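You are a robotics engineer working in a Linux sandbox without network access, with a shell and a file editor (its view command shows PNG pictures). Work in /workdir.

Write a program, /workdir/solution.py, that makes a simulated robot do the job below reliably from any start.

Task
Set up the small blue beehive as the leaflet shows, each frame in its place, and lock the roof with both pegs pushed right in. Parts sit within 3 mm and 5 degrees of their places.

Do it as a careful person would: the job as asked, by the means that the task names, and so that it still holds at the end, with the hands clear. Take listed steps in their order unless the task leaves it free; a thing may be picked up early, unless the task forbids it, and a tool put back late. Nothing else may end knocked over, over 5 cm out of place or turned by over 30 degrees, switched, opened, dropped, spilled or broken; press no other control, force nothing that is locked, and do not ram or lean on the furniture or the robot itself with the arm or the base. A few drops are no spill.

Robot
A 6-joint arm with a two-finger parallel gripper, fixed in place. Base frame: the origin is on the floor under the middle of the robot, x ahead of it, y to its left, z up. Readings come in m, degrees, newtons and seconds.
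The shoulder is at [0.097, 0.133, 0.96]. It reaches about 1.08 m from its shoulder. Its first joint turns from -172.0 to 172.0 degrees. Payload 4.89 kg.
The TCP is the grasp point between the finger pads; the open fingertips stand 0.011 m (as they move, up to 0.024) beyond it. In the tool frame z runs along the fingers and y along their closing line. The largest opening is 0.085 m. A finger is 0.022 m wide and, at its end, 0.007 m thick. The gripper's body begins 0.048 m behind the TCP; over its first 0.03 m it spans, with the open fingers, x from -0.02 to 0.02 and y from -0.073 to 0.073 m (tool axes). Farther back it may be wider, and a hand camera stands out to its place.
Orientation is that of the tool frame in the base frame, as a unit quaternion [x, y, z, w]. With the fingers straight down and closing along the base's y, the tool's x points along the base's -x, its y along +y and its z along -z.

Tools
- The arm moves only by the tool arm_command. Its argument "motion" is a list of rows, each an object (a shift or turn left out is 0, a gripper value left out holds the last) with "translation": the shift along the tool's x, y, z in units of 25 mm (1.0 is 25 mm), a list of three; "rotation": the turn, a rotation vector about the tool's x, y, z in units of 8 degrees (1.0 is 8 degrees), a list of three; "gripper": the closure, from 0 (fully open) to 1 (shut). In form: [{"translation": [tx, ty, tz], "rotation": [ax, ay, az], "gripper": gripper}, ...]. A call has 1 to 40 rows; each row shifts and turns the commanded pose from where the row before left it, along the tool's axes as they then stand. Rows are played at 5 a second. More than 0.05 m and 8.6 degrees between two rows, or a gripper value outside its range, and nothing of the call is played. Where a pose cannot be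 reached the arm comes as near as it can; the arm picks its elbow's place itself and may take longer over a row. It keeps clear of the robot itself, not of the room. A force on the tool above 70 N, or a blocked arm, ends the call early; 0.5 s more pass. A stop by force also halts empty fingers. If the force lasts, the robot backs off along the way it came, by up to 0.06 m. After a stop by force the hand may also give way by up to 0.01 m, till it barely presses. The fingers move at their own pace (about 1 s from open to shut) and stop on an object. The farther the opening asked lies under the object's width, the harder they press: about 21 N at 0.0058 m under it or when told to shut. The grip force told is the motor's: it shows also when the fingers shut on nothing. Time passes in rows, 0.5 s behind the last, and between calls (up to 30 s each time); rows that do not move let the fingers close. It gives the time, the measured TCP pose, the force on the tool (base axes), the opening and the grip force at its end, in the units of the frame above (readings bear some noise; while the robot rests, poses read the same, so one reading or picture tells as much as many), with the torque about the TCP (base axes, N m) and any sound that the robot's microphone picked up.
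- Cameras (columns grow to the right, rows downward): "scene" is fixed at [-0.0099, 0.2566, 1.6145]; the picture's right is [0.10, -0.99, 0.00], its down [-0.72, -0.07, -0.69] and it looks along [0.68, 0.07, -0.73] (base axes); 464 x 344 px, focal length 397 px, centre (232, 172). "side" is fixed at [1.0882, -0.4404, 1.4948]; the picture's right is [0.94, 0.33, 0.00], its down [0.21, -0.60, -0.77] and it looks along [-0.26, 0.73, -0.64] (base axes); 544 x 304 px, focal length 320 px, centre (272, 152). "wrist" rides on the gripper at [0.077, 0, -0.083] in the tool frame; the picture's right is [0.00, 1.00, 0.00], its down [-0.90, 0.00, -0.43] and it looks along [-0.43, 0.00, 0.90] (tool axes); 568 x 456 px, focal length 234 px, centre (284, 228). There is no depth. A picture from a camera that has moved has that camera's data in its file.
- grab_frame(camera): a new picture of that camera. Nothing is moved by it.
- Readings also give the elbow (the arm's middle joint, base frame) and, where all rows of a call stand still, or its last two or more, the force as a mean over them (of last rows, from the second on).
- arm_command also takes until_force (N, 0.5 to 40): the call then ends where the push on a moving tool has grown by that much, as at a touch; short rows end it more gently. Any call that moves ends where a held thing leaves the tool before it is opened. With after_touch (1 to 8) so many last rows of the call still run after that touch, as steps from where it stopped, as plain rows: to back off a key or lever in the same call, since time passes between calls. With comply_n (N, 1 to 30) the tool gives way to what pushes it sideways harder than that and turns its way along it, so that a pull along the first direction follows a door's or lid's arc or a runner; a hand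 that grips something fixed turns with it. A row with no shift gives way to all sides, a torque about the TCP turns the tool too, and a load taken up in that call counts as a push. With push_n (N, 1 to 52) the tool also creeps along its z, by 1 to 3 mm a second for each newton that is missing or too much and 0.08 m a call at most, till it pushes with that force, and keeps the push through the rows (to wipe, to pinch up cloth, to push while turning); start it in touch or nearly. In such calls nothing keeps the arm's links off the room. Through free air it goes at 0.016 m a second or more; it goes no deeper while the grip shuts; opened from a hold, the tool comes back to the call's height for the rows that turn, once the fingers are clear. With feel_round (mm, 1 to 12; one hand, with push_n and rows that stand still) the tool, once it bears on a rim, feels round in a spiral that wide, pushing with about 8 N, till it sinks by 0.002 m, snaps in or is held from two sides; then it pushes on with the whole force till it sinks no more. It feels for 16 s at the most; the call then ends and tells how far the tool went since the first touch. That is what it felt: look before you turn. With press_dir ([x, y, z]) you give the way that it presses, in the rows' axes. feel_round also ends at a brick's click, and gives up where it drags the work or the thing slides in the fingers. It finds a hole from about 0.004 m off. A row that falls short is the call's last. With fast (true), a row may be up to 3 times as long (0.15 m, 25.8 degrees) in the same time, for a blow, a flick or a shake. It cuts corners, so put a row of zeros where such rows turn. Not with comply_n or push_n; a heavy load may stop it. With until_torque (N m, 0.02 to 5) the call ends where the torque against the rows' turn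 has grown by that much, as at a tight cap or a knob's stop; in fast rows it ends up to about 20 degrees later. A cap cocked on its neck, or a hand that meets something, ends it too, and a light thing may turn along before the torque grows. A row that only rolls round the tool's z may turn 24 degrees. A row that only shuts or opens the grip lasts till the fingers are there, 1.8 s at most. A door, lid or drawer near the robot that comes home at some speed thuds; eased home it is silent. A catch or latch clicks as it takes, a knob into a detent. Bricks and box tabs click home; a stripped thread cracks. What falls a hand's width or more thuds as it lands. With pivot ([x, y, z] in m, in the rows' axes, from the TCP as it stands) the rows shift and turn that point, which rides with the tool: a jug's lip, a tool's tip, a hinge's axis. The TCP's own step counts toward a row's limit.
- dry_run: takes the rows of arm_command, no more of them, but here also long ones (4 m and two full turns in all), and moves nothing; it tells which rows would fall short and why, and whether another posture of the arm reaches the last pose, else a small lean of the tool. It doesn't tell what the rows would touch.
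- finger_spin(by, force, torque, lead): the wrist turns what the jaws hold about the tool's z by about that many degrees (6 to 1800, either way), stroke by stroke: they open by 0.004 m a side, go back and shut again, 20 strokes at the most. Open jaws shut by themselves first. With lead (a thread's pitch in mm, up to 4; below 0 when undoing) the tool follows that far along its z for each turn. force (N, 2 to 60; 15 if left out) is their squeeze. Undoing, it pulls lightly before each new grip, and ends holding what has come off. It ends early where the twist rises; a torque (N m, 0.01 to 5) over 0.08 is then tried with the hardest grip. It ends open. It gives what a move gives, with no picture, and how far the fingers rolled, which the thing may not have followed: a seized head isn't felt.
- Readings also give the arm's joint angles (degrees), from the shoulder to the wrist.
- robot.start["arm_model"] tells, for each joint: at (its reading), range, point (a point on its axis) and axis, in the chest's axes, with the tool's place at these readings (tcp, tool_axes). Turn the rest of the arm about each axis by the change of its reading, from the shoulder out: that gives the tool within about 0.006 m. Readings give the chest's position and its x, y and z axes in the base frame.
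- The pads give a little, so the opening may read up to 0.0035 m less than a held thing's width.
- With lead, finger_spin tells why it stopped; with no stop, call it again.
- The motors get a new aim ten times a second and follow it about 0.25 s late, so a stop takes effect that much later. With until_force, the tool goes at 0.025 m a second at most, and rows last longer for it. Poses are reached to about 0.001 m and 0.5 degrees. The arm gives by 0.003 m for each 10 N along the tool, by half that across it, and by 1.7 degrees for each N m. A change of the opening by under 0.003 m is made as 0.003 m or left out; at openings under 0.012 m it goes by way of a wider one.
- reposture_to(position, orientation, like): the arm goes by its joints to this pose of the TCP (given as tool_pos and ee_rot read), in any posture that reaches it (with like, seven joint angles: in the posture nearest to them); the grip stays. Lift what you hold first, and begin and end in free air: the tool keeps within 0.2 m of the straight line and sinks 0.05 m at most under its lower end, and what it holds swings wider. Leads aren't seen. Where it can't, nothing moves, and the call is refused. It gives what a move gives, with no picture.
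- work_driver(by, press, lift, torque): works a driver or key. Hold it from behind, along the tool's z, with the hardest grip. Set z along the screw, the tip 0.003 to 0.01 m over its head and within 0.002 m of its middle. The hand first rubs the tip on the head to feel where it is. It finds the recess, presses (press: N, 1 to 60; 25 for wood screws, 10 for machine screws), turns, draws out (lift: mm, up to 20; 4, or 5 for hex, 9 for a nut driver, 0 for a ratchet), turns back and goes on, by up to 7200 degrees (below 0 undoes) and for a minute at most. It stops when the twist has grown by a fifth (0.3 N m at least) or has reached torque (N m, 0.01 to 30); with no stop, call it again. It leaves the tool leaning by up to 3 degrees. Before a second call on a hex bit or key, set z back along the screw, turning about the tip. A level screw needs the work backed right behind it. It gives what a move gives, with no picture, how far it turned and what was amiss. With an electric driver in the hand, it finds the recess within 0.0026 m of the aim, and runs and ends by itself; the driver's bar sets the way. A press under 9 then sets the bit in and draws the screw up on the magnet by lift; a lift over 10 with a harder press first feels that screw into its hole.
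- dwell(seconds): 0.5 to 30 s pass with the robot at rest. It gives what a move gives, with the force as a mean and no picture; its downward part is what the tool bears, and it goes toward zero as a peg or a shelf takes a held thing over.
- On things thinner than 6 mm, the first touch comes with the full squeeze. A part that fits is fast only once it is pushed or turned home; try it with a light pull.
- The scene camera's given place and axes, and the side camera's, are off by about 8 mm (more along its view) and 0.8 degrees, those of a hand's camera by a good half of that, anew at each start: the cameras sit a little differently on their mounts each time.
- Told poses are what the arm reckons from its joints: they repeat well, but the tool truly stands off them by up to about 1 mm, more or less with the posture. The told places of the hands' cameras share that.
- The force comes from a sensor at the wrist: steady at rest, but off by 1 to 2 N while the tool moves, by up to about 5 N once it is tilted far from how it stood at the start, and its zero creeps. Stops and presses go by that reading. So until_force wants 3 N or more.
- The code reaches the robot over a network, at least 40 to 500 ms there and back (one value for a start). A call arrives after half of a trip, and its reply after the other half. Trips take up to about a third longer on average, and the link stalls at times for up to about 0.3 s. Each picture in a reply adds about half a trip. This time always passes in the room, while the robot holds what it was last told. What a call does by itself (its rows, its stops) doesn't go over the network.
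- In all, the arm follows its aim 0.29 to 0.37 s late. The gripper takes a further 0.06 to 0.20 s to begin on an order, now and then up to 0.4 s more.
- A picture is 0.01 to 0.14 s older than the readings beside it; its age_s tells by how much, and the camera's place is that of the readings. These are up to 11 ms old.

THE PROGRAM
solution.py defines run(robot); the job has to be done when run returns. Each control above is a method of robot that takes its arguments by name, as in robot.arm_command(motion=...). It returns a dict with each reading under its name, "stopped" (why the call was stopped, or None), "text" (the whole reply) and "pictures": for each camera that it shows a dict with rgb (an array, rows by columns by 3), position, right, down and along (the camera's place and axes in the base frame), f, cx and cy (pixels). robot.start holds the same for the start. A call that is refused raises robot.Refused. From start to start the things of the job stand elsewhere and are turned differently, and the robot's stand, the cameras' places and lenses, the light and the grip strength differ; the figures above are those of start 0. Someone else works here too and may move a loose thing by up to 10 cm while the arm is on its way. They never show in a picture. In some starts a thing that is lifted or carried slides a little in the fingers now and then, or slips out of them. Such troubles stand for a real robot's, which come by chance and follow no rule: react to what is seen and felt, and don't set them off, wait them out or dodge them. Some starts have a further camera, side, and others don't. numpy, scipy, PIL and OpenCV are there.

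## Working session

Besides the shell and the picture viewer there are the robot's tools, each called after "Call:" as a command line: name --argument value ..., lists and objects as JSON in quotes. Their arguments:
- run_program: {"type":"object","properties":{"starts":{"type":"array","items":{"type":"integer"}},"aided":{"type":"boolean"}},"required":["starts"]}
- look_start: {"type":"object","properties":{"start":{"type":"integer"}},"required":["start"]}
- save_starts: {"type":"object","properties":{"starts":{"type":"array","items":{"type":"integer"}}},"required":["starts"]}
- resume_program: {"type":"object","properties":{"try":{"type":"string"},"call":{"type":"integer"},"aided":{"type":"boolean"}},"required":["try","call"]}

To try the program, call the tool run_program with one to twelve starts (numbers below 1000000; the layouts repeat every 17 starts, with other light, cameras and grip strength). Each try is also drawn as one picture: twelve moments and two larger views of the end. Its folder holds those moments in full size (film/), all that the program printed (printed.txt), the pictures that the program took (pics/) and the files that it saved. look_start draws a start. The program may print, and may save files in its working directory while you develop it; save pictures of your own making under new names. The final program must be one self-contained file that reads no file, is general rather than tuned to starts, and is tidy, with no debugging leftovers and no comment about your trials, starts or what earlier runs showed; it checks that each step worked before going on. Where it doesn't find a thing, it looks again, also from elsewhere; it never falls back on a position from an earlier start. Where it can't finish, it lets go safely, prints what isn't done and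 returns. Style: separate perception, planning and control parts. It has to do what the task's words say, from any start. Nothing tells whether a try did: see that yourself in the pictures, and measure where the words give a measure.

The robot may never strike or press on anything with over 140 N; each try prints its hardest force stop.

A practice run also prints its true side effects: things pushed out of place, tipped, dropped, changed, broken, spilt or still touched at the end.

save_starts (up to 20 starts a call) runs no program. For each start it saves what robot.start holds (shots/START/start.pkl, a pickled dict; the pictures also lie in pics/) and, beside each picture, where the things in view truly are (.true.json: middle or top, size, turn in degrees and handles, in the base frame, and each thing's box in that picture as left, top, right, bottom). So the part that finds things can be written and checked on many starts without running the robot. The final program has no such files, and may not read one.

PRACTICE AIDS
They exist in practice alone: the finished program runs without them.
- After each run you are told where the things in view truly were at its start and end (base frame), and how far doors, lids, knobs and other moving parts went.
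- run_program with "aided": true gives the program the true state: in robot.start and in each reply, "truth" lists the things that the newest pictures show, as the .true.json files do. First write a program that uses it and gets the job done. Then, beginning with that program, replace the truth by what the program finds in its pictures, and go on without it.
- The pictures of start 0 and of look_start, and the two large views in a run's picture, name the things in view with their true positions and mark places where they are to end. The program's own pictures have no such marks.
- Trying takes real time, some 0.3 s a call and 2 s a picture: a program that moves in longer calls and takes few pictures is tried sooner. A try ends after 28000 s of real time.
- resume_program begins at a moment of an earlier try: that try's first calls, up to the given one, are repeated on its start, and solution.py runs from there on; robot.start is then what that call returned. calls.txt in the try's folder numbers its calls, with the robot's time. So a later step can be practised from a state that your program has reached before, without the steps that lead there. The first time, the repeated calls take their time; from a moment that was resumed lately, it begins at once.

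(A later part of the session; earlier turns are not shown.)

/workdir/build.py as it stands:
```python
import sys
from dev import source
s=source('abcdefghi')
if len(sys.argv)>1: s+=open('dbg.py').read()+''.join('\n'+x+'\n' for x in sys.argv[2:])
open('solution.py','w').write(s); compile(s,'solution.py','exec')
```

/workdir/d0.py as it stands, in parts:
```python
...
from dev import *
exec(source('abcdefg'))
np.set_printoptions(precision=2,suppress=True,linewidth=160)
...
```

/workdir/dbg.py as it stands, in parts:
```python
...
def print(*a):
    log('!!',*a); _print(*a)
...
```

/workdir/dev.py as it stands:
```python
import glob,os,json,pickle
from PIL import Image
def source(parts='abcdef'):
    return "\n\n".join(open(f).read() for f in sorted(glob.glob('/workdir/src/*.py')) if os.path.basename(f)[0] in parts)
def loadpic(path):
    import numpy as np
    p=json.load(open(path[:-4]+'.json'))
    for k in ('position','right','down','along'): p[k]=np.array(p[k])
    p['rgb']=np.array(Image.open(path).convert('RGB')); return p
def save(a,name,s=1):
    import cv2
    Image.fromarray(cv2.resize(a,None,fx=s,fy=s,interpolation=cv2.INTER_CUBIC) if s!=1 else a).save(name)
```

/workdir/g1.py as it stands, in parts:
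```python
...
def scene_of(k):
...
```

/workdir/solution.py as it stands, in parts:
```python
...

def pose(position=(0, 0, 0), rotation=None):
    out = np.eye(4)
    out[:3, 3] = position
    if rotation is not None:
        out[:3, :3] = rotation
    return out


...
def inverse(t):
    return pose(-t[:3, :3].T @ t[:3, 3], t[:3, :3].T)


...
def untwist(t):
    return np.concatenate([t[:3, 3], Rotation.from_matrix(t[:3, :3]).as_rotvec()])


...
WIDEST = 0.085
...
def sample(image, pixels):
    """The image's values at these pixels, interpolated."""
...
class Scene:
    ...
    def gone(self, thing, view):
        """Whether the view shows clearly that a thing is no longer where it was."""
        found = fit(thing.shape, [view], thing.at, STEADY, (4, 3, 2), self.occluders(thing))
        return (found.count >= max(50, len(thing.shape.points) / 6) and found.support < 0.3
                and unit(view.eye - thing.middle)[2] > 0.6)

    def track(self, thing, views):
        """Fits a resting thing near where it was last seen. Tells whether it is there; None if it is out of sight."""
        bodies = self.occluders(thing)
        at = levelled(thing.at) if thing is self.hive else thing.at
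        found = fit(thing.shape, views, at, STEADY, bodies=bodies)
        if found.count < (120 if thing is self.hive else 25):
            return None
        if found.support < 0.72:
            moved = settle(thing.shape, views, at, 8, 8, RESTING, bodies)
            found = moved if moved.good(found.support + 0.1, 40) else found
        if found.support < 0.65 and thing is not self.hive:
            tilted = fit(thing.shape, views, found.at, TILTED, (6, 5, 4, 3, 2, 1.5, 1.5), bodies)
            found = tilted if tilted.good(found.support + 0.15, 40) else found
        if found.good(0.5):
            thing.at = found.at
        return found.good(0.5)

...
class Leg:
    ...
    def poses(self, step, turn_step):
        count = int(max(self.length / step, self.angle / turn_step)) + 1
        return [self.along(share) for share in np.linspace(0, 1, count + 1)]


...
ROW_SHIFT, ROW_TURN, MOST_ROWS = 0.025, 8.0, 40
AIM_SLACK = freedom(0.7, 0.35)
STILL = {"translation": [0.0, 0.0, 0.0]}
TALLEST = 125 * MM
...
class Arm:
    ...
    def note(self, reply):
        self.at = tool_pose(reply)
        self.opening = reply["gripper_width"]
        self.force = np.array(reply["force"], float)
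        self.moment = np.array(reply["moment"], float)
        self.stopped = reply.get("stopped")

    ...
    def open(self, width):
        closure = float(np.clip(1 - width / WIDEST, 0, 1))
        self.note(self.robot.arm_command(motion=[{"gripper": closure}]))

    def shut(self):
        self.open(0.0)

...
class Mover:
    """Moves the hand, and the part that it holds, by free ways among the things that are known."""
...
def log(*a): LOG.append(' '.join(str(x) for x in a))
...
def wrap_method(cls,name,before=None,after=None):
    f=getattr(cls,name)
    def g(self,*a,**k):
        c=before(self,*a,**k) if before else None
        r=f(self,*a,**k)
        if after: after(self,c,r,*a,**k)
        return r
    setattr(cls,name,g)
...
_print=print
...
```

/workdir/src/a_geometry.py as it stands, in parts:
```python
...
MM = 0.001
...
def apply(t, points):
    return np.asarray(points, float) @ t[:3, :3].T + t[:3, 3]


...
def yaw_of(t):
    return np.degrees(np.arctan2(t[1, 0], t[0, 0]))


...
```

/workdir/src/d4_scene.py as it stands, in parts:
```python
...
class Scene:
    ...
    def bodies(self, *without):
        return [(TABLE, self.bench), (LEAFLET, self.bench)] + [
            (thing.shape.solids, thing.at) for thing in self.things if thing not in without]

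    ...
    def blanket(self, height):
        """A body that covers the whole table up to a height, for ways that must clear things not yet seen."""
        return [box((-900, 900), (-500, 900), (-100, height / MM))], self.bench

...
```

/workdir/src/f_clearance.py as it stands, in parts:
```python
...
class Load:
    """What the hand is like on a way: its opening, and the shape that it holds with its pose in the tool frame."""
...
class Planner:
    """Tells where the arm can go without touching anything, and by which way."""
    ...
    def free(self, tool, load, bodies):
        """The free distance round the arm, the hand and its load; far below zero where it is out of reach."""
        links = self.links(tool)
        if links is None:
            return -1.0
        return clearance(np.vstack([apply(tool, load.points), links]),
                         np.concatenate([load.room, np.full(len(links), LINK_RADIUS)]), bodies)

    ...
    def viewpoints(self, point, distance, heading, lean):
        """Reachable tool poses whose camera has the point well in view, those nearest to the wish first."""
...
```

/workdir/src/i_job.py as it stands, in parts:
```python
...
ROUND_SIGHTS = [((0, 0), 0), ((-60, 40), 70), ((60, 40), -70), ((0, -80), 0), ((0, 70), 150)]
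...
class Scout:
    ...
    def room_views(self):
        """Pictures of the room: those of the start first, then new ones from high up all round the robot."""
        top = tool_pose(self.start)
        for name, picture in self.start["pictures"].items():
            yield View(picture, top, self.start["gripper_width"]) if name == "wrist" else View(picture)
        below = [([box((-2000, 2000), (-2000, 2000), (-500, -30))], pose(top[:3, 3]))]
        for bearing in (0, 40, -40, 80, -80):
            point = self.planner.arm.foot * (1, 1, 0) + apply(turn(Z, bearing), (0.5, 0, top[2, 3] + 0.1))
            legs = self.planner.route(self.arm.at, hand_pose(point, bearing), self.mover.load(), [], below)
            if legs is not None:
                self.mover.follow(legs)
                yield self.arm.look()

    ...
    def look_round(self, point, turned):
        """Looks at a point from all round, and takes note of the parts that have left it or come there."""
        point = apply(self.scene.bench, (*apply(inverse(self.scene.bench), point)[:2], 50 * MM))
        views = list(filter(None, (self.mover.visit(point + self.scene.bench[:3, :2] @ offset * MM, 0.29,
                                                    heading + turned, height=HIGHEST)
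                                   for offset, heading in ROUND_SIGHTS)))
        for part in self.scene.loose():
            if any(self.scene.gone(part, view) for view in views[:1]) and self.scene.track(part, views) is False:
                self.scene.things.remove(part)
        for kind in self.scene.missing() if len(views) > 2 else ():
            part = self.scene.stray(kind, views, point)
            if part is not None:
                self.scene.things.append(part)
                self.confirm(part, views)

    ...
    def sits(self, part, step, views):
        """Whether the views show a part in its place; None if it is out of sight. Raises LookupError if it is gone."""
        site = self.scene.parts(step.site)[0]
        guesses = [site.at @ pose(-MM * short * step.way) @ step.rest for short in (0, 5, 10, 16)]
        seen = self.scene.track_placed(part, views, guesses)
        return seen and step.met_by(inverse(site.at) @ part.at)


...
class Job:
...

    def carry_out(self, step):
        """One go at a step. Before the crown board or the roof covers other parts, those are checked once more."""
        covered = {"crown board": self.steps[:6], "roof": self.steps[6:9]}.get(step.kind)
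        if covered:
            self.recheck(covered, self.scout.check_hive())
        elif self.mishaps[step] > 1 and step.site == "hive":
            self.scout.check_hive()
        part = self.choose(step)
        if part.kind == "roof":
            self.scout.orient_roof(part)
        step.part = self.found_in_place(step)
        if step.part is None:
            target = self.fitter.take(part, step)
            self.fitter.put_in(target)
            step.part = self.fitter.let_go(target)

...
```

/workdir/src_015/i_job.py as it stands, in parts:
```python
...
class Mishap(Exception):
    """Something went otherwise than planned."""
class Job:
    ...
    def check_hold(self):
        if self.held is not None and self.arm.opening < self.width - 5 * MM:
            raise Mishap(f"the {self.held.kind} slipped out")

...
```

```bash
cd /workdir && cat > t4.py <<'E'
from g1 import *
for k in (0,3,9,10):
    sc=scene_of(k); pl=Planner(START[k])
    for dist,h in ((0.29,205),(0.32,205),(0.34,205),(0.29,170),(0.27,170)):
        ok=0;n=0
        for x,y in ((-400,60),(-270,30),(-180,-100),(0,0),(200,-100),(350,60)):
            for off,heading in ROUND_SIGHTS:
                p=apply(sc.bench,MM*np.array((x+off[0],y+off[1],50))); n+=1
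                for i,tool in enumerate(pl.viewpoints(p,dist,yaw_of(sc.bench)+90+heading,-15)):
                    if pl.free(tool,Load(0.04),sc.bodies()+[sc.blanket(h*MM)])>15*MM: ok+=1 if i<6 else 0.01; break
        print(k,dist,h,round(ok,2),n)
E
grep -n "__main__" g1.py; python t4.py
```

```text
43:if __name__=='__main__':Traceback (most recent call last):
  File "/workdir/t4.py", line 7, in <module>
    for off,heading in ROUND_SIGHTS:
                       ^^^^^^^^^^^^
NameError: name 'ROUND_SIGHTS' is not defined
```

```bash
cd /workdir && head -8 d0.py; sed -i "s/source('abcdefg')/source('abcdefghi')/; s/source('abcdefgh')/source('abcdefghi')/" d0.py; python t4.py
```

```text
import numpy as np, pickle, cv2, time, json, glob
from dev import *
exec(source('abcdefg'))
np.set_printoptions(precision=2,suppress=True,linewidth=160)
def load(run):
    d=pickle.load(open(f'runs/{run}/views.pkl','rb')); out=[]
    for r in d['views']:
        v=View(r['pic'],r['tool'],r['opening']); v.camera=v.told@d['mount']; v.tag=r['tag']; v.truth=r['truth']; out.append(v)
0 0.29 205 0 30
0 0.32 205 30 30
0 0.34 205 30 30
0 0.29 170 30 30
0 0.27 170 30 30
3 0.29 205 0 30
3 0.32 205 30 30
3 0.34 205 30 30
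3 0.29 170 30 30
3 0.27 170 30 30
9 0.29 205 0 30
9 0.32 205 30 30
9 0.34 205 30 30
9 0.29 170 30 30
9 0.27 170 30 30
10 0.29 205 0 30
10 0.32 205 30 30
10 0.34 205 30 30
10 0.29 170 30 30
10 0.27 170 30 30
```

```bash
cd /workdir && python - <<'E'
s=open('src/i_job.py').read()
s=s.replace('''offset * MM, 0.29,
                                                    heading + turned''','''offset * MM, 0.32,
                                                    heading + turned''')
s=s.replace(''' None if it is out of sight. Raises LookupError if it is gone."""''',''' None if it is out of sight."""''')
open('src/i_job.py','w').write(s)
E
cat > drop0.py <<'E'
# ---- injected drops (development only)
import random
RNG=random.Random(); PLAN={}; NOW=[None]
def _go(self,step):
    if not PLAN:
        RNG.seed(int(self.scout.start['pictures']['wrist']['rgb'].sum()))
        for k in RNG.sample(DROPSTEPS,NDROPS): PLAN[k]=1
        PLAN[-1]=0
    NOW[0]=self.steps.index(step)
wrap_method(Job,'carry_out',before=_go)
_follow=Mover.follow
def _follow2(self,legs):
    if self.held is None or not PLAN.get(NOW[0]) or sum(l.length for l in legs)<0.08: return _follow(self,legs)
    PLAN[NOW[0]]-=1; poses=[]
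    for leg in legs:
        shares=np.linspace(0,1,int(max(leg.length/0.02,leg.angle/4))+3)[1:]
        poses+=[leg.along(s*s*(3-2*s)) for s in shares]
    n=RNG.randint(2,min(len(poses)-1,MAXROW))
    path=[self.arm.aim,*poses[:n+2]]
    rows=[{"translation":(s[:3]/ROW_SHIFT).tolist(),"rotation":(np.degrees(s[3:])/ROW_TURN).tolist()} for s in (untwist(inverse(a)@b) for a,b in zip(path,path[1:]))]
    rows[n]['gripper']=float(1-(self.width+0.006)/WIDEST)
    self.arm.note(self.arm.robot.arm_command(motion=rows+[STILL]*2)); self.arm.aim=path[-1]
    self.arm.shut()
    log('DROP',self.held.kind,'row',n,'of',len(poses),'w',self.arm.opening); _print('DROP',self.held.kind,'row',n,'of',len(poses))
    self.check_hold()
    raise Mishap('injected drop, still held')
Mover.follow=_follow2
E
python build.py d && grep -c "" solution.py
```

```text
2636
```

Call:
run_program --starts '[20,26,29,30,31,32,33,34,35,36,37,38]' --aided true

```text
start 20: the program ran to its end; ended at 963 s after 388 calls; force stops 0; side effects: none; picture: runs/018_start20/film.png
truly, at the start (base frame, m): red-marked honey frame middle [0.36, 0.552, 0.806], turned -45.0 degrees; pale wax frame middle [0.457, 0.455, 0.806], turned -45.0 degrees; pale wax frame middle [0.327, 0.585, 0.806], turned -45.0 degrees; red-marked honey frame middle [0.425, 0.487, 0.806], turned -45.0 degrees; frame feeder middle [0.392, 0.52, 0.806], turned -45.0 degrees; entrance gate middle [0.677, -0.006, 0.778], turned -45.0 degrees; crown board middle [0.272, 0.392, 0.766], turned -45.0 degrees; queen cage middle [0.692, -0.125, 0.779], turned -104.0 degrees; cork bung middle [0.584, 0.01, 0.763], turned 77.0 degrees; hive roof middle [0.842, 0.156, 0.811], turned 88.0 degrees; roof peg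 middle [0.535, 0.142, 0.76], turned 29.0 degrees; roof peg middle [0.579, 0.063, 0.76], turned -45.0 degrees; hive body middle [0.554, 0.292, 0.81], turned -45.0 degrees; hive board middle [0.527, 0.265, 0.791], turned -45.0 degrees
truly, at the end (base frame, m): red-marked honey frame middle [0.592, 0.279, 0.819], turned -45.0 degrees; pale wax frame middle [0.541, 0.33, 0.819], turned -45.0 degrees; pale wax frame middle [0.566, 0.304, 0.819], turned -45.0 degrees; red-marked honey frame middle [0.515, 0.354, 0.819], turned -45.0 degrees; frame feeder middle [0.618, 0.254, 0.819], turned -45.0 degrees; entrance gate middle [0.516, 0.253, 0.79], turned -44.0 degrees; crown board middle [0.566, 0.305, 0.877], turned -45.0 degrees; queen cage middle [0.553, 0.317, 0.861], turned -45.0 degrees; cork bung middle [0.618, 0.254, 0.876], turned 145.0 degrees; hive roof middle [0.568, 0.305, 0.886], turned -45.0 degrees; roof peg middle [0.551, 0.213, 0.837], turned -45.0 degrees; roof peg middle [0.475, 0.289, 0.837], turned -45.0 degrees; hive body middle [0.554, 0.293, 0.81], turned -45.0 degrees; hive board middle [0.527, 0.265, 0.791], turned -45.0 degrees
honey frame in slot 4: the honey frame slipped out
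right peg in: the peg is not where it was
the hive is set up and locked
real 1114s cpu 56s

start 26: the program ran to its end; ended at 807 s after 367 calls; force stops 0; side effects: none; picture: runs/018_start26/film.png
truly, at the start (base frame, m): red-marked honey frame middle [0.501, 0.694, 0.806], turned -45.0 degrees; pale wax frame middle [0.599, 0.596, 0.806], turned -45.0 degrees; pale wax frame middle [0.469, 0.726, 0.806], turned -45.0 degrees; red-marked honey frame middle [0.566, 0.629, 0.806], turned -45.0 degrees; frame feeder middle [0.534, 0.661, 0.806], turned -45.0 degrees; entrance gate middle [0.819, 0.136, 0.778], turned -45.0 degrees; crown board middle [0.414, 0.534, 0.766], turned -45.0 degrees; queen cage middle [0.867, 0.026, 0.779], turned -17.0 degrees; cork bung middle [0.748, 0.132, 0.763], turned -1.0 degrees; hive roof middle [0.991, 0.277, 0.811], turned 8.0 degrees; roof peg middle [0.663, 0.256, 0.76], turned 83.0 degrees; roof peg middle [0.757, 0.259, 0.76], turned 138.0 degrees
truly, at the end (base frame, m): red-marked honey frame middle [0.732, 0.421, 0.819], turned -45.0 degrees; pale wax frame middle [0.629, 0.554, 0.794], turned -42.0 degrees; pale wax frame middle [0.681, 0.471, 0.819], turned -45.0 degrees; red-marked honey frame middle [0.656, 0.496, 0.819], turned -45.0 degrees; frame feeder middle [0.532, 0.662, 0.806], turned -41.0 degrees; entrance gate middle [0.656, 0.395, 0.79], turned -45.0 degrees; crown board middle [0.414, 0.534, 0.766], turned -45.0 degrees; queen cage middle [0.867, 0.026, 0.779], turned -17.0 degrees; cork bung middle [0.748, 0.132, 0.763], turned -1.0 degrees; hive roof middle [0.991, 0.277, 0.811], turned 8.0 degrees; roof peg middle [0.663, 0.256, 0.76], turned 83.0 degrees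; roof peg middle [0.757, 0.259, 0.76], turned 138.0 degrees; hive body middle [0.695, 0.434, 0.81], turned -45.0 degrees; hive board middle [0.668, 0.407, 0.791], turned -45.0 degrees
honey frame in slot 1: the honey frame slipped out
wax frame in slot 2: the fingers met something at the wax frame
wax frame in slot 3: the feeder is not where it was
wax frame in slot 3: the wax frame slipped out
wax frame in slot 3: there is no way for the wax frame
wax frame in slot 3: there is no way for the wax frame
wax frame in slot 3: there is no way for the wax frame
wax frame in slot 3: there is no way for the wax frame
wax frame in slot 3: there is no way for the wax frame
wax frame in slot 3: there is no way for the wax frame
gave up (too many tries); not done: wax frame in slot 3, feeder in slot 5, crown board on the hive, cork in the round hole, queen cage in the slot, roof on the hive, left peg in, right peg in
real 906s cpu 89s

start 29: the program ran to its end; ended at 700 s after 345 calls; force stops 0; side effects: none; picture: runs/018_start29/film.png
truly, at the start (base frame, m): red-marked honey frame middle [0.289, 0.623, 0.806], turned -45.0 degrees; pale wax frame middle [0.387, 0.525, 0.806], turned -45.0 degrees; pale wax frame middle [0.257, 0.656, 0.806], turned -45.0 degrees; red-marked honey frame middle [0.354, 0.558, 0.806], turned -45.0 degrees; frame feeder middle [0.322, 0.59, 0.806], turned -45.0 degrees; entrance gate middle [0.607, 0.065, 0.778], turned -45.0 degrees; crown board middle [0.221, 0.465, 0.766], turned -35.0 degrees; queen cage middle [0.665, -0.047, 0.779], turned -96.0 degrees; cork bung middle [0.572, 0.026, 0.763], turned 115.0 degrees; hive roof middle [0.67, 0.185, 0.811], turned -55.0 degrees; roof peg middle [0.448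, 0.202, 0.76], turned 34.0 degrees; roof peg middle [0.508, 0.133, 0.76], turned -45.0 degrees; hive body middle [0.483, 0.363, 0.81], turned -45.0 degrees; hive board middle [0.456, 0.336, 0.791], turned -45.0 degrees
truly, at the end (base frame, m): red-marked honey frame middle [0.521, 0.35, 0.819], turned -45.0 degrees; pale wax frame middle [0.469, 0.401, 0.819], turned -45.0 degrees; pale wax frame middle [0.495, 0.376, 0.819], turned -45.0 degrees; red-marked honey frame middle [0.444, 0.426, 0.819], turned -45.0 degrees; frame feeder middle [0.546, 0.325, 0.819], turned -45.0 degrees; entrance gate middle [0.444, 0.324, 0.79], turned -45.0 degrees; crown board middle [0.495, 0.375, 0.877], turned -45.0 degrees; queen cage middle [0.482, 0.388, 0.861], turned -44.0 degrees; cork bung middle [0.547, 0.325, 0.876], turned 143.0 degrees; hive roof middle [0.496, 0.376, 0.886], turned -45.0 degrees; roof peg middle [0.403, 0.36, 0.837], turned -45.0 degrees; roof peg middle [0.48, 0.283, 0.837], turned -45.0 degrees; hive body middle [0.483, 0.363, 0.81], turned -45.0 degrees; hive board middle [0.456, 0.336, 0.791], turned -45.0 degrees
crown board on the hive: the crown board does not sit right
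the hive is set up and locked
real 800s cpu 40s

start 30: the simulator could not run this start; take another

start 31: the program ran to its end; ended at 710 s after 345 calls; force stops 0; side effects: none; picture: runs/018_start31/film.png
truly, at the start (base frame, m): red-marked honey frame middle [0.466, 0.729, 0.806], turned -45.0 degrees; pale wax frame middle [0.563, 0.632, 0.806], turned -45.0 degrees; pale wax frame middle [0.433, 0.762, 0.806], turned -45.0 degrees; red-marked honey frame middle [0.531, 0.664, 0.806], turned -45.0 degrees; frame feeder middle [0.498, 0.697, 0.806], turned -45.0 degrees; entrance gate middle [0.783, 0.171, 0.778], turned -45.0 degrees; crown board middle [0.323, 0.596, 0.766], turned -50.0 degrees; queen cage middle [0.776, 0.103, 0.779], turned 174.0 degrees; cork bung middle [0.726, 0.145, 0.763], turned 168.0 degrees; hive roof middle [0.901, 0.32, 0.811], turned -133.0 degrees; roof peg middle [0.594, 0.349, 0.76], turned -7.0 degrees; roof peg middle [0.699, 0.216, 0.76], turned -140.0 degrees
truly, at the end (base frame, m): red-marked honey frame middle [0.697, 0.456, 0.819], turned -45.0 degrees; pale wax frame middle [0.647, 0.507, 0.819], turned -45.0 degrees; pale wax frame middle [0.672, 0.481, 0.819], turned -45.0 degrees; red-marked honey frame middle [0.621, 0.531, 0.819], turned -45.0 degrees; frame feeder middle [0.723, 0.43, 0.819], turned -44.0 degrees; entrance gate middle [0.622, 0.43, 0.79], turned -44.0 degrees; crown board middle [0.673, 0.481, 0.877], turned -45.0 degrees; queen cage middle [0.661, 0.493, 0.861], turned 135.0 degrees; cork bung middle [0.724, 0.429, 0.876], turned -144.0 degrees; hive roof middle [0.675, 0.481, 0.886], turned -45.0 degrees; roof peg middle [0.581, 0.465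, 0.837], turned -45.0 degrees; roof peg middle [0.658, 0.389, 0.837], turned -45.0 degrees; hive body middle [0.66, 0.469, 0.81], turned -45.0 degrees; hive board middle [0.633, 0.442, 0.791], turned -45.0 degrees
roof on the hive: the roof does not sit right
right peg in: the peg is not where it was
the hive is set up and locked
real 815s cpu 47s

start 32: the program ran to its end; ended at 787 s after 332 calls; force stops 0; side effects: none; picture: runs/018_start32/film.png
truly, at the start (base frame, m): red-marked honey frame middle [0.431, 0.623, 0.806], turned -45.0 degrees; pale wax frame middle [0.528, 0.525, 0.806], turned -45.0 degrees; pale wax frame middle [0.398, 0.656, 0.806], turned -45.0 degrees; red-marked honey frame middle [0.496, 0.558, 0.806], turned -45.0 degrees; frame feeder middle [0.463, 0.591, 0.806], turned -45.0 degrees; entrance gate middle [0.748, 0.065, 0.778], turned -45.0 degrees; crown board middle [0.343, 0.463, 0.766], turned -45.0 degrees; queen cage middle [0.822, 0.071, 0.779], turned 74.0 degrees; cork bung middle [0.645, 0.075, 0.763], turned -30.0 degrees; hive roof middle [0.923, 0.215, 0.811], turned -162.0 degrees; roof peg middle [0.58, 0.191, 0.76], turned 82.0 degrees; roof peg middle [0.693, 0.161, 0.76], turned -15.0 degrees; hive body middle [0.625, 0.363, 0.81], turned -45.0 degrees; hive board middle [0.597, 0.336, 0.791], turned -45.0 degrees
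truly, at the end (base frame, m): red-marked honey frame middle [0.661, 0.35, 0.819], turned -45.0 degrees; pale wax frame middle [0.611, 0.401, 0.819], turned -45.0 degrees; pale wax frame middle [0.637, 0.375, 0.819], turned -45.0 degrees; red-marked honey frame middle [0.586, 0.426, 0.819], turned -45.0 degrees; frame feeder middle [0.688, 0.324, 0.819], turned -45.0 degrees; entrance gate middle [0.586, 0.324, 0.79], turned -45.0 degrees; crown board middle [0.637, 0.376, 0.877], turned -45.0 degrees; queen cage middle [0.623, 0.388, 0.861], turned 135.0 degrees; cork bung middle [0.687, 0.324, 0.876], turned 21.0 degrees; hive roof middle [0.638, 0.376, 0.886], turned -45.0 degrees; roof peg middle [0.621, 0.283, 0.837], turned -45.0 degrees; roof peg middle [0.546, 0.359, 0.837], turned -45.0 degrees; hive body middle [0.625, 0.363, 0.81], turned -45.0 degrees; hive board middle [0.597, 0.336, 0.791], turned -45.0 degrees
left peg in: the hand cannot get at the peg
the hive is set up and locked
real 886s cpu 51s

start 33: the program ran to its end; ended at 727 s after 307 calls; force stops 0; side effects: none; picture: runs/018_start33/film.png
truly, at the start (base frame, m): red-marked honey frame middle [0.537, 0.588, 0.806], turned -45.0 degrees; pale wax frame middle [0.634, 0.49, 0.806], turned -45.0 degrees; pale wax frame middle [0.504, 0.62, 0.806], turned -45.0 degrees; red-marked honey frame middle [0.602, 0.523, 0.806], turned -45.0 degrees; frame feeder middle [0.569, 0.555, 0.806], turned -45.0 degrees; entrance gate middle [0.854, 0.03, 0.778], turned -45.0 degrees; crown board middle [0.449, 0.428, 0.766], turned -45.0 degrees; queen cage middle [0.888, -0.103, 0.779], turned -73.0 degrees; cork bung middle [0.779, 0.027, 0.763], turned -102.0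 degrees; hive roof middle [0.989, 0.146, 0.811], turned 86.0 degrees; roof peg middle [0.67, 0.19, 0.76], turned 161.0 degrees; roof peg middle [0.73, 0.064, 0.76], turned -36.0 degrees
truly, at the end (base frame, m): red-marked honey frame middle [0.768, 0.315, 0.819], turned -45.0 degrees; pale wax frame middle [0.718, 0.366, 0.819], turned -45.0 degrees; pale wax frame middle [0.743, 0.34, 0.819], turned -45.0 degrees; red-marked honey frame middle [0.691, 0.391, 0.819], turned -45.0 degrees; frame feeder middle [0.794, 0.288, 0.819], turned -45.0 degrees; entrance gate middle [0.693, 0.289, 0.79], turned -45.0 degrees; crown board middle [0.744, 0.34, 0.877], turned -45.0 degrees; queen cage middle [0.731, 0.353, 0.861], turned -45.0 degrees; cork bung middle [0.795, 0.289, 0.876], turned -51.0 degrees; hive roof middle [0.745, 0.341, 0.886], turned -45.0 degrees; roof peg middle [0.728, 0.248, 0.837], turned -45.0 degrees; roof peg middle [0.652, 0.324, 0.837], turned -45.0 degrees; hive body middle [0.731, 0.328, 0.81], turned -45.0 degrees; hive board middle [0.704, 0.301, 0.791], turned -45.0 degrees
left peg in: the fingers met something at the peg
the hive is set up and locked
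real 845s cpu 47s

start 34: the program ran to its end; ended at 648 s after 297 calls; force stops 0; side effects: none; picture: runs/018_start34/film.png
truly, at the start (base frame, m): red-marked honey frame middle [0.501, 0.623, 0.806], turned -45.0 degrees; pale wax frame middle [0.599, 0.525, 0.806], turned -45.0 degrees; pale wax frame middle [0.469, 0.655, 0.806], turned -45.0 degrees; red-marked honey frame middle [0.566, 0.558, 0.806], turned -45.0 degrees; frame feeder middle [0.534, 0.59, 0.806], turned -45.0 degrees; entrance gate middle [0.819, 0.065, 0.778], turned -45.0 degrees; crown board middle [0.414, 0.463, 0.766], turned -45.0 degrees; queen cage middle [1.015, 0.016, 0.747], turned 150.0 degrees; cork bung middle [0.79, 0.028, 0.763], turned 105.0 degrees; hive roof middle [0.914, 0.248, 0.811], turned 51.0 degrees; roof peg middle [0.62, 0.25, 0.76], turned -121.0 degrees; roof peg middle [0.651, 0.18, 0.76], turned 79.0 degrees
truly, at the end (base frame, m): red-marked honey frame middle [0.732, 0.349, 0.819], turned -45.0 degrees; pale wax frame middle [0.681, 0.4, 0.819], turned -45.0 degrees; pale wax frame middle [0.707, 0.375, 0.819], turned -45.0 degrees; red-marked honey frame middle [0.656, 0.426, 0.819], turned -44.0 degrees; frame feeder middle [0.758, 0.324, 0.819], turned -45.0 degrees; entrance gate middle [0.657, 0.324, 0.79], turned -45.0 degrees; crown board middle [0.708, 0.375, 0.877], turned -45.0 degrees; queen cage middle [0.694, 0.387, 0.861], turned 135.0 degrees; cork bung middle [0.759, 0.324, 0.876], turned 121.0 degrees; hive roof middle [0.71, 0.375, 0.886], turned -45.0 degrees; roof peg middle [0.616, 0.359, 0.837], turned -45.0 degrees; roof peg middle [0.693, 0.283, 0.837], turned -45.0 degrees; hive body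 middle [0.696, 0.363, 0.81], turned -45.0 degrees; hive board middle [0.668, 0.336, 0.791], turned -45.0 degrees
the hive is set up and locked
real 774s cpu 43s

start 35: the program ran to its end; ended at 887 s after 335 calls; force stops 0; side effects: none; picture: runs/018_start35/film.png
truly, at the start (base frame, m): red-marked honey frame middle [0.466, 0.729, 0.806], turned -45.0 degrees; pale wax frame middle [0.563, 0.632, 0.806], turned -45.0 degrees; pale wax frame middle [0.433, 0.762, 0.806], turned -45.0 degrees; red-marked honey frame middle [0.531, 0.664, 0.806], turned -45.0 degrees; frame feeder middle [0.498, 0.697, 0.806], turned -45.0 degrees; entrance gate middle [0.783, 0.171, 0.778], turned -45.0 degrees; crown board middle [0.303, 0.634, 0.766], turned -22.0 degrees; queen cage middle [0.899, 0.033, 0.747], turned 137.0 degrees; cork bung middle [0.74, 0.149, 0.763], turned -44.0 degrees; hive roof middle [0.923, 0.272, 0.811], turned 132.0 degrees; roof peg middle [0.628, 0.305, 0.76], turned 86.0 degrees; roof peg middle [0.745, 0.286, 0.76], turned 48.0 degrees
truly, at the end (base frame, m): red-marked honey frame middle [0.697, 0.457, 0.819], turned -45.0 degrees; pale wax frame middle [0.647, 0.508, 0.819], turned -45.0 degrees; pale wax frame middle [0.672, 0.483, 0.819], turned -45.0 degrees; red-marked honey frame middle [0.622, 0.533, 0.819], turned -45.0 degrees; frame feeder middle [0.723, 0.431, 0.819], turned -45.0 degrees; entrance gate middle [0.621, 0.431, 0.79], turned -45.0 degrees; crown board middle [0.672, 0.482, 0.877], turned -45.0 degrees; queen cage middle [0.659, 0.495, 0.861], turned 135.0 degrees; cork bung middle [0.723, 0.431, 0.876], turned -30.0 degrees; hive roof middle [0.674, 0.483, 0.886], turned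 -45.0 degrees; roof peg middle [0.581, 0.467, 0.837], turned -45.0 degrees; roof peg middle [0.657, 0.39, 0.837], turned -45.0 degrees; hive body middle [0.66, 0.47, 0.81], turned -45.0 degrees; hive board middle [0.633, 0.442, 0.791], turned -45.0 degrees
the hive is set up and locked
real 998s cpu 54s

start 36: the program ran to its end; ended at 842 s after 349 calls; force stops 0; side effects: none; picture: runs/018_start36/film.png
truly, at the start (base frame, m): red-marked honey frame middle [0.501, 0.623, 0.806], turned -45.0 degrees; pale wax frame middle [0.599, 0.525, 0.806], turned -45.0 degrees; pale wax frame middle [0.469, 0.655, 0.806], turned -45.0 degrees; red-marked honey frame middle [0.566, 0.558, 0.806], turned -45.0 degrees; frame feeder middle [0.534, 0.59, 0.806], turned -45.0 degrees; entrance gate middle [0.819, 0.065, 0.778], turned -45.0 degrees; crown board middle [0.328, 0.506, 0.766], turned -44.0 degrees; queen cage middle [0.909, 0.039, 0.779], turned -35.0 degrees; cork bung middle [0.774, 0.107, 0.763], turned 136.0 degrees; hive roof middle [0.911, 0.254, 0.811], turned -143.0 degrees; roof peg middle [0.628, 0.173, 0.76], turned 93.0 degrees; roof peg middle [0.739, 0.143, 0.76], turned 3.0 degrees; hive body middle [0.695, 0.363, 0.81], turned -45.0 degrees; hive board middle [0.668, 0.336, 0.791], turned -45.0 degrees
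truly, at the end (base frame, m): red-marked honey frame middle [0.732, 0.349, 0.819], turned -45.0 degrees; pale wax frame middle [0.681, 0.4, 0.819], turned -45.0 degrees; pale wax frame middle [0.707, 0.375, 0.819], turned -45.0 degrees; red-marked honey frame middle [0.656, 0.427, 0.819], turned -45.0 degrees; frame feeder middle [0.758, 0.325, 0.819], turned -45.0 degrees; entrance gate middle [0.657, 0.324, 0.79], turned -45.0 degrees; crown board middle [0.708, 0.375, 0.877], turned -45.0 degrees; queen cage middle [0.695, 0.388, 0.861], turned -45.0 degrees; cork bung middle [0.759, 0.324, 0.876], turned 137.0 degrees; hive roof middle [0.71, 0.376, 0.886], turned -45.0 degrees; roof peg middle [0.692, 0.283, 0.837], turned -45.0 degrees; roof peg middle [0.616, 0.359, 0.837], turned -45.0 degrees; hive body middle [0.696, 0.363, 0.81], turned -45.0 degrees; hive board middle [0.668, 0.336, 0.791], turned -45.0 degrees
cork in the round hole: the cork is not where it was
left peg in: the hand cannot get at the peg
the hive is set up and locked
real 930s cpu 60s

start 37: the program ran to its end; ended at 855 s after 346 calls; force stops 0; side effects: none; picture: runs/018_start37/film.png
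truly, at the start (base frame, m): red-marked honey frame middle [0.36, 0.552, 0.806], turned -45.0 degrees; pale wax frame middle [0.457, 0.455, 0.806], turned -45.0 degrees; pale wax frame middle [0.327, 0.585, 0.806], turned -45.0 degrees; red-marked honey frame middle [0.425, 0.487, 0.806], turned -45.0 degrees; frame feeder middle [0.392, 0.52, 0.806], turned -45.0 degrees; entrance gate middle [0.677, -0.006, 0.778], turned -45.0 degrees; crown board middle [0.272, 0.392, 0.766], turned -45.0 degrees; queen cage middle [0.692, -0.125, 0.779], turned -104.0 degrees; cork bung middle [0.584, 0.01, 0.763], turned 77.0 degrees; hive roof middle [0.842, 0.156, 0.811], turned 88.0 degrees; roof peg middle [0.535, 0.142, 0.76], turned 29.0 degrees; roof peg middle [0.579, 0.063, 0.76], turned -45.0 degrees; hive body middle [0.554, 0.292, 0.81], turned -45.0 degrees; hive board middle [0.527, 0.265, 0.791], turned -45.0 degrees
truly, at the end (base frame, m): red-marked honey frame middle [0.591, 0.278, 0.819], turned -45.0 degrees; pale wax frame middle [0.54, 0.329, 0.819], turned -45.0 degrees; pale wax frame middle [0.565, 0.304, 0.819], turned -45.0 degrees; red-marked honey frame middle [0.516, 0.355, 0.819], turned -45.0 degrees; frame feeder middle [0.617, 0.254, 0.819], turned -45.0 degrees; entrance gate middle [0.514, 0.254, 0.79], turned -45.0 degrees; crown board middle [0.566, 0.304, 0.877], turned -45.0 degrees; queen cage middle [0.553, 0.317, 0.861], turned -45.0 degrees; cork bung middle [0.617, 0.253, 0.876], turned 137.0 degrees; hive roof middle [0.568, 0.305, 0.886], turned -45.0 degrees; roof peg middle [0.475, 0.288, 0.837], turned -45.0 degrees; roof peg middle [0.551, 0.212, 0.837], turned -45.0 degrees; hive body middle [0.554, 0.293, 0.81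], turned -45.0 degrees; hive board middle [0.527, 0.265, 0.791], turned -45.0 degrees
feeder in slot 5: the feeder slipped out
crown board on the hive: the crown board is not where it was
the hive is set up and locked
real 886s cpu 48s

start 38: the program ran to its end; ended at 716 s after 306 calls; force stops 0; side effects: none; picture: runs/018_start38/film.png
truly, at the start (base frame, m): red-marked honey frame middle [0.537, 0.658, 0.806], turned -45.0 degrees; pale wax frame middle [0.634, 0.561, 0.806], turned -45.0 degrees; pale wax frame middle [0.504, 0.691, 0.806], turned -45.0 degrees; red-marked honey frame middle [0.602, 0.593, 0.806], turned -45.0 degrees; frame feeder middle [0.569, 0.626, 0.806], turned -45.0 degrees; entrance gate middle [0.854, 0.1, 0.778], turned -45.0 degrees; crown board middle [0.449, 0.499, 0.766], turned -45.0 degrees; queen cage middle [0.957, 0.038, 0.779], turned -25.0 degrees; cork bung middle [0.851, 0.153, 0.763], turned 138.0 degrees; hive roof middle [0.957, 0.275, 0.811], turned 52.0 degrees; roof peg middle [0.611, 0.222, 0.76], turned 126.0 degrees; roof peg middle [0.691, 0.206, 0.76], turned 57.0 degrees; hive body middle [0.731, 0.398, 0.81], turned -45.0 degrees; hive board middle [0.704, 0.371, 0.791], turned -45.0 degrees
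truly, at the end (base frame, m): red-marked honey frame middle [0.768, 0.385, 0.819], turned -45.0 degrees; pale wax frame middle [0.718, 0.436, 0.819], turned -45.0 degrees; pale wax frame middle [0.743, 0.411, 0.819], turned -45.0 degrees; red-marked honey frame middle [0.691, 0.461, 0.819], turned -45.0 degrees; frame feeder middle [0.793, 0.359, 0.819], turned -45.0 degrees; entrance gate middle [0.691, 0.359, 0.79], turned -45.0 degrees; crown board middle [0.743, 0.41, 0.877], turned -45.0 degrees; queen cage middle [0.731, 0.423, 0.861], turned -45.0 degrees; cork bung middle [0.794, 0.359, 0.876], turned 124.0 degrees; hive roof middle [0.745, 0.411, 0.886], turned -45.0 degrees; roof peg middle [0.728, 0.318, 0.837], turned -45.0 degrees; roof peg middle [0.651, 0.394, 0.837], turned -45.0 degrees; hive body middle [0.731, 0.399, 0.81], turned -45.0 degrees; hive board middle [0.704, 0.371, 0.791], turned -45.0 degrees
the hive is set up and locked
real 829s cpu 41s
```

```bash
cd /workdir && grep -n "!!\|==\|stray\|refit\|recover\|plan\|gone" runs/018_start26/log.txt | sed 's/-0\.0/0/g' | cut -c1-190 | head -70
```

```text
2:== gate in its guides #32 t=63
3:   plan gate in its guides z1.0 cost 0.1 w48 open62 at [297.4 -141.2 -0.3 0 0.0 0.1]
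18:== honey frame in slot 1 #49 t=114
19:   plan honey frame in slot 1 z1.0 cost 3.0 w22 open36 at [-228.9 30.2 97.3 0.0 0.0 0.0]
29:!! honey frame in slot 1: the honey frame slipped out
30:   recover held=honey frame holds=False part [-229.   30.  170.]
31:   stray honey frame v[24, 25, 26, 27, 28] near [-229.   30.] [-234.   31.   54.] tilt 1
32:   refit honey frame v[24, 25, 26, 27, 28, 29, 30, 31] True d=[0 0.1 0 0.0 0 0.0] 0.91/1568 0.93/1567 0.53/1193 0.53/1193 0.93/1567 0.93/1567
33:== honey frame in slot 1 #78 t=186
34:   plan honey frame in slot 1 z1.0 cost 4.5 w22 open28 at [-234.2 30.1 96.9 -1.2 -0.9 179.2]
51:== honey frame in slot 4 #97 t=220
52:   plan honey frame in slot 4 z1.0 cost 0.0 w22 open36 at [-320.7 30.7 97.1 0 0.0 -0.1]
69:== wax frame in slot 2 #116 t=257
70:   plan wax frame in slot 2 z1.0 cost 0.4 w22 open36 at [-183.1 30.1 97.2 0 0.0 0]
73:   refit wax frame v[45, 46, 47] True d=[0.1 0.0 -0.3 0 0 -0.1] 0.93/549 0.91/547 0.42/519 0.42/519 0.91/547 0.91/547
74:!! wax frame in slot 2: the fingers met something at the wax frame
75:== wax frame in slot 2 #128 t=282
76:   plan wax frame in slot 2 z1.0 cost 0.4 w22 open36 at [-366.4 30.0 97.9 -0.1 0.0 0.1]
93:== wax frame in slot 3 #148 t=322
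94:   plan wax frame in slot 3 z1.0 cost 0.9 w22 open36 at [-182.8 30.1 96.7 0 0.0 0]
98:   gone feeder v55 0.25/132
99:   stray feeder v[56, 57, 58, 59, 60] near [-275.   30.] [-276.   31.   54.] tilt 0
100:   refit feeder v[56, 57, 58, 59, 60, 61, 62, 63] True d=[-0.2 -0.3 -0.1 0 0.0 0.1] 0.85/1091 0.86/1103 0.77/1075 0.77/1075 0.86/1103 0.86/1103
101:!! wax frame in slot 3: the feeder is not where it was
102:== wax frame in slot 3 #172 t=386
103:   plan wax frame in slot 3 z1.0 cost 0.9 w22 open36 at [-182.6 30.1 96.7 0 0.0 0.0]
113:!! wax frame in slot 3: the wax frame slipped out
114:   recover held=wax frame holds=False part [-75.  18. 187.]
115:   stray wax frame v[67, 68, 69, 70, 71] near [-75.  18.] [-132.   25.   42.] tilt 28
116:   refit wax frame v[67, 68, 69, 70, 71, 72, 73, 74] True d=[0.0 -0.1 -0.1 0.0 0 0.0] 0.89/1289 0.91/1288 0.50/1082 0.50/1082 0.91/1288 0.91/1288
117:== wax frame in slot 3 #201 t=463
119:   plan wax frame in slot 3 z1.0 cost 0.7 w22 open36 at [-151.8 24.4 79.1 -0.3 -28.1 2.1]
127:!! wax frame in slot 3: there is no way for the wax frame
128:   recover held=wax frame holds=True part [-132.   25.   54.]
134:== wax frame in slot 3 #225 t=517
136:   plan wax frame in slot 3 z1.0 cost 0.7 w22 open36 at [-151.9 25.0 79.3 -0.4 -28.1 1.7]
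144:!! wax frame in slot 3: there is no way for the wax frame
145:   recover held=wax frame holds=True part [-133.   25.   53.]
171:== wax frame in slot 3 #269 t=595
173:   plan wax frame in slot 3 z1.0 cost 0.7 w22 open36 at [-152.1 24.7 79.1 -0.3 -28.1 1.9]
181:!! wax frame in slot 3: there is no way for the wax frame
182:   recover held=wax frame holds=True part [-132.   24.   54.]
188:== wax frame in slot 3 #293 t=646
190:   plan wax frame in slot 3 z1.0 cost 0.7 w22 open36 at [-152.3 23.9 79.1 -0.3 -28.1 2.0]
196:!! wax frame in slot 3: there is no way for the wax frame
197:   recover held=wax frame holds=True part [-132.   24.   54.]
203:== wax frame in slot 3 #315 t=696
205:   plan wax frame in slot 3 z1.0 cost 0.7 w22 open36 at [-152.3 23.6 79.3 -0.2 -28.1 2.3]
213:!! wax frame in slot 3: there is no way for the wax frame
214:   recover held=wax frame holds=True part [-132.   24.   54.]
224:== wax frame in slot 3 #343 t=753
226:   plan wax frame in slot 3 z1.0 cost 0.7 w22 open36 at [-152.5 22.3 79.2 -0.2 -28.1 2.3]
232:!! wax frame in slot 3: there is no way for the wax frame
233:   recover held=wax frame holds=True part [-132.   22.   54.]
239:!! gave up (too many tries); not done: wax frame in slot 3, feeder in slot 5, crown board on the hive, cork in the round hole, queen cage in the slot, roof on the hive, left peg in, righ
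```

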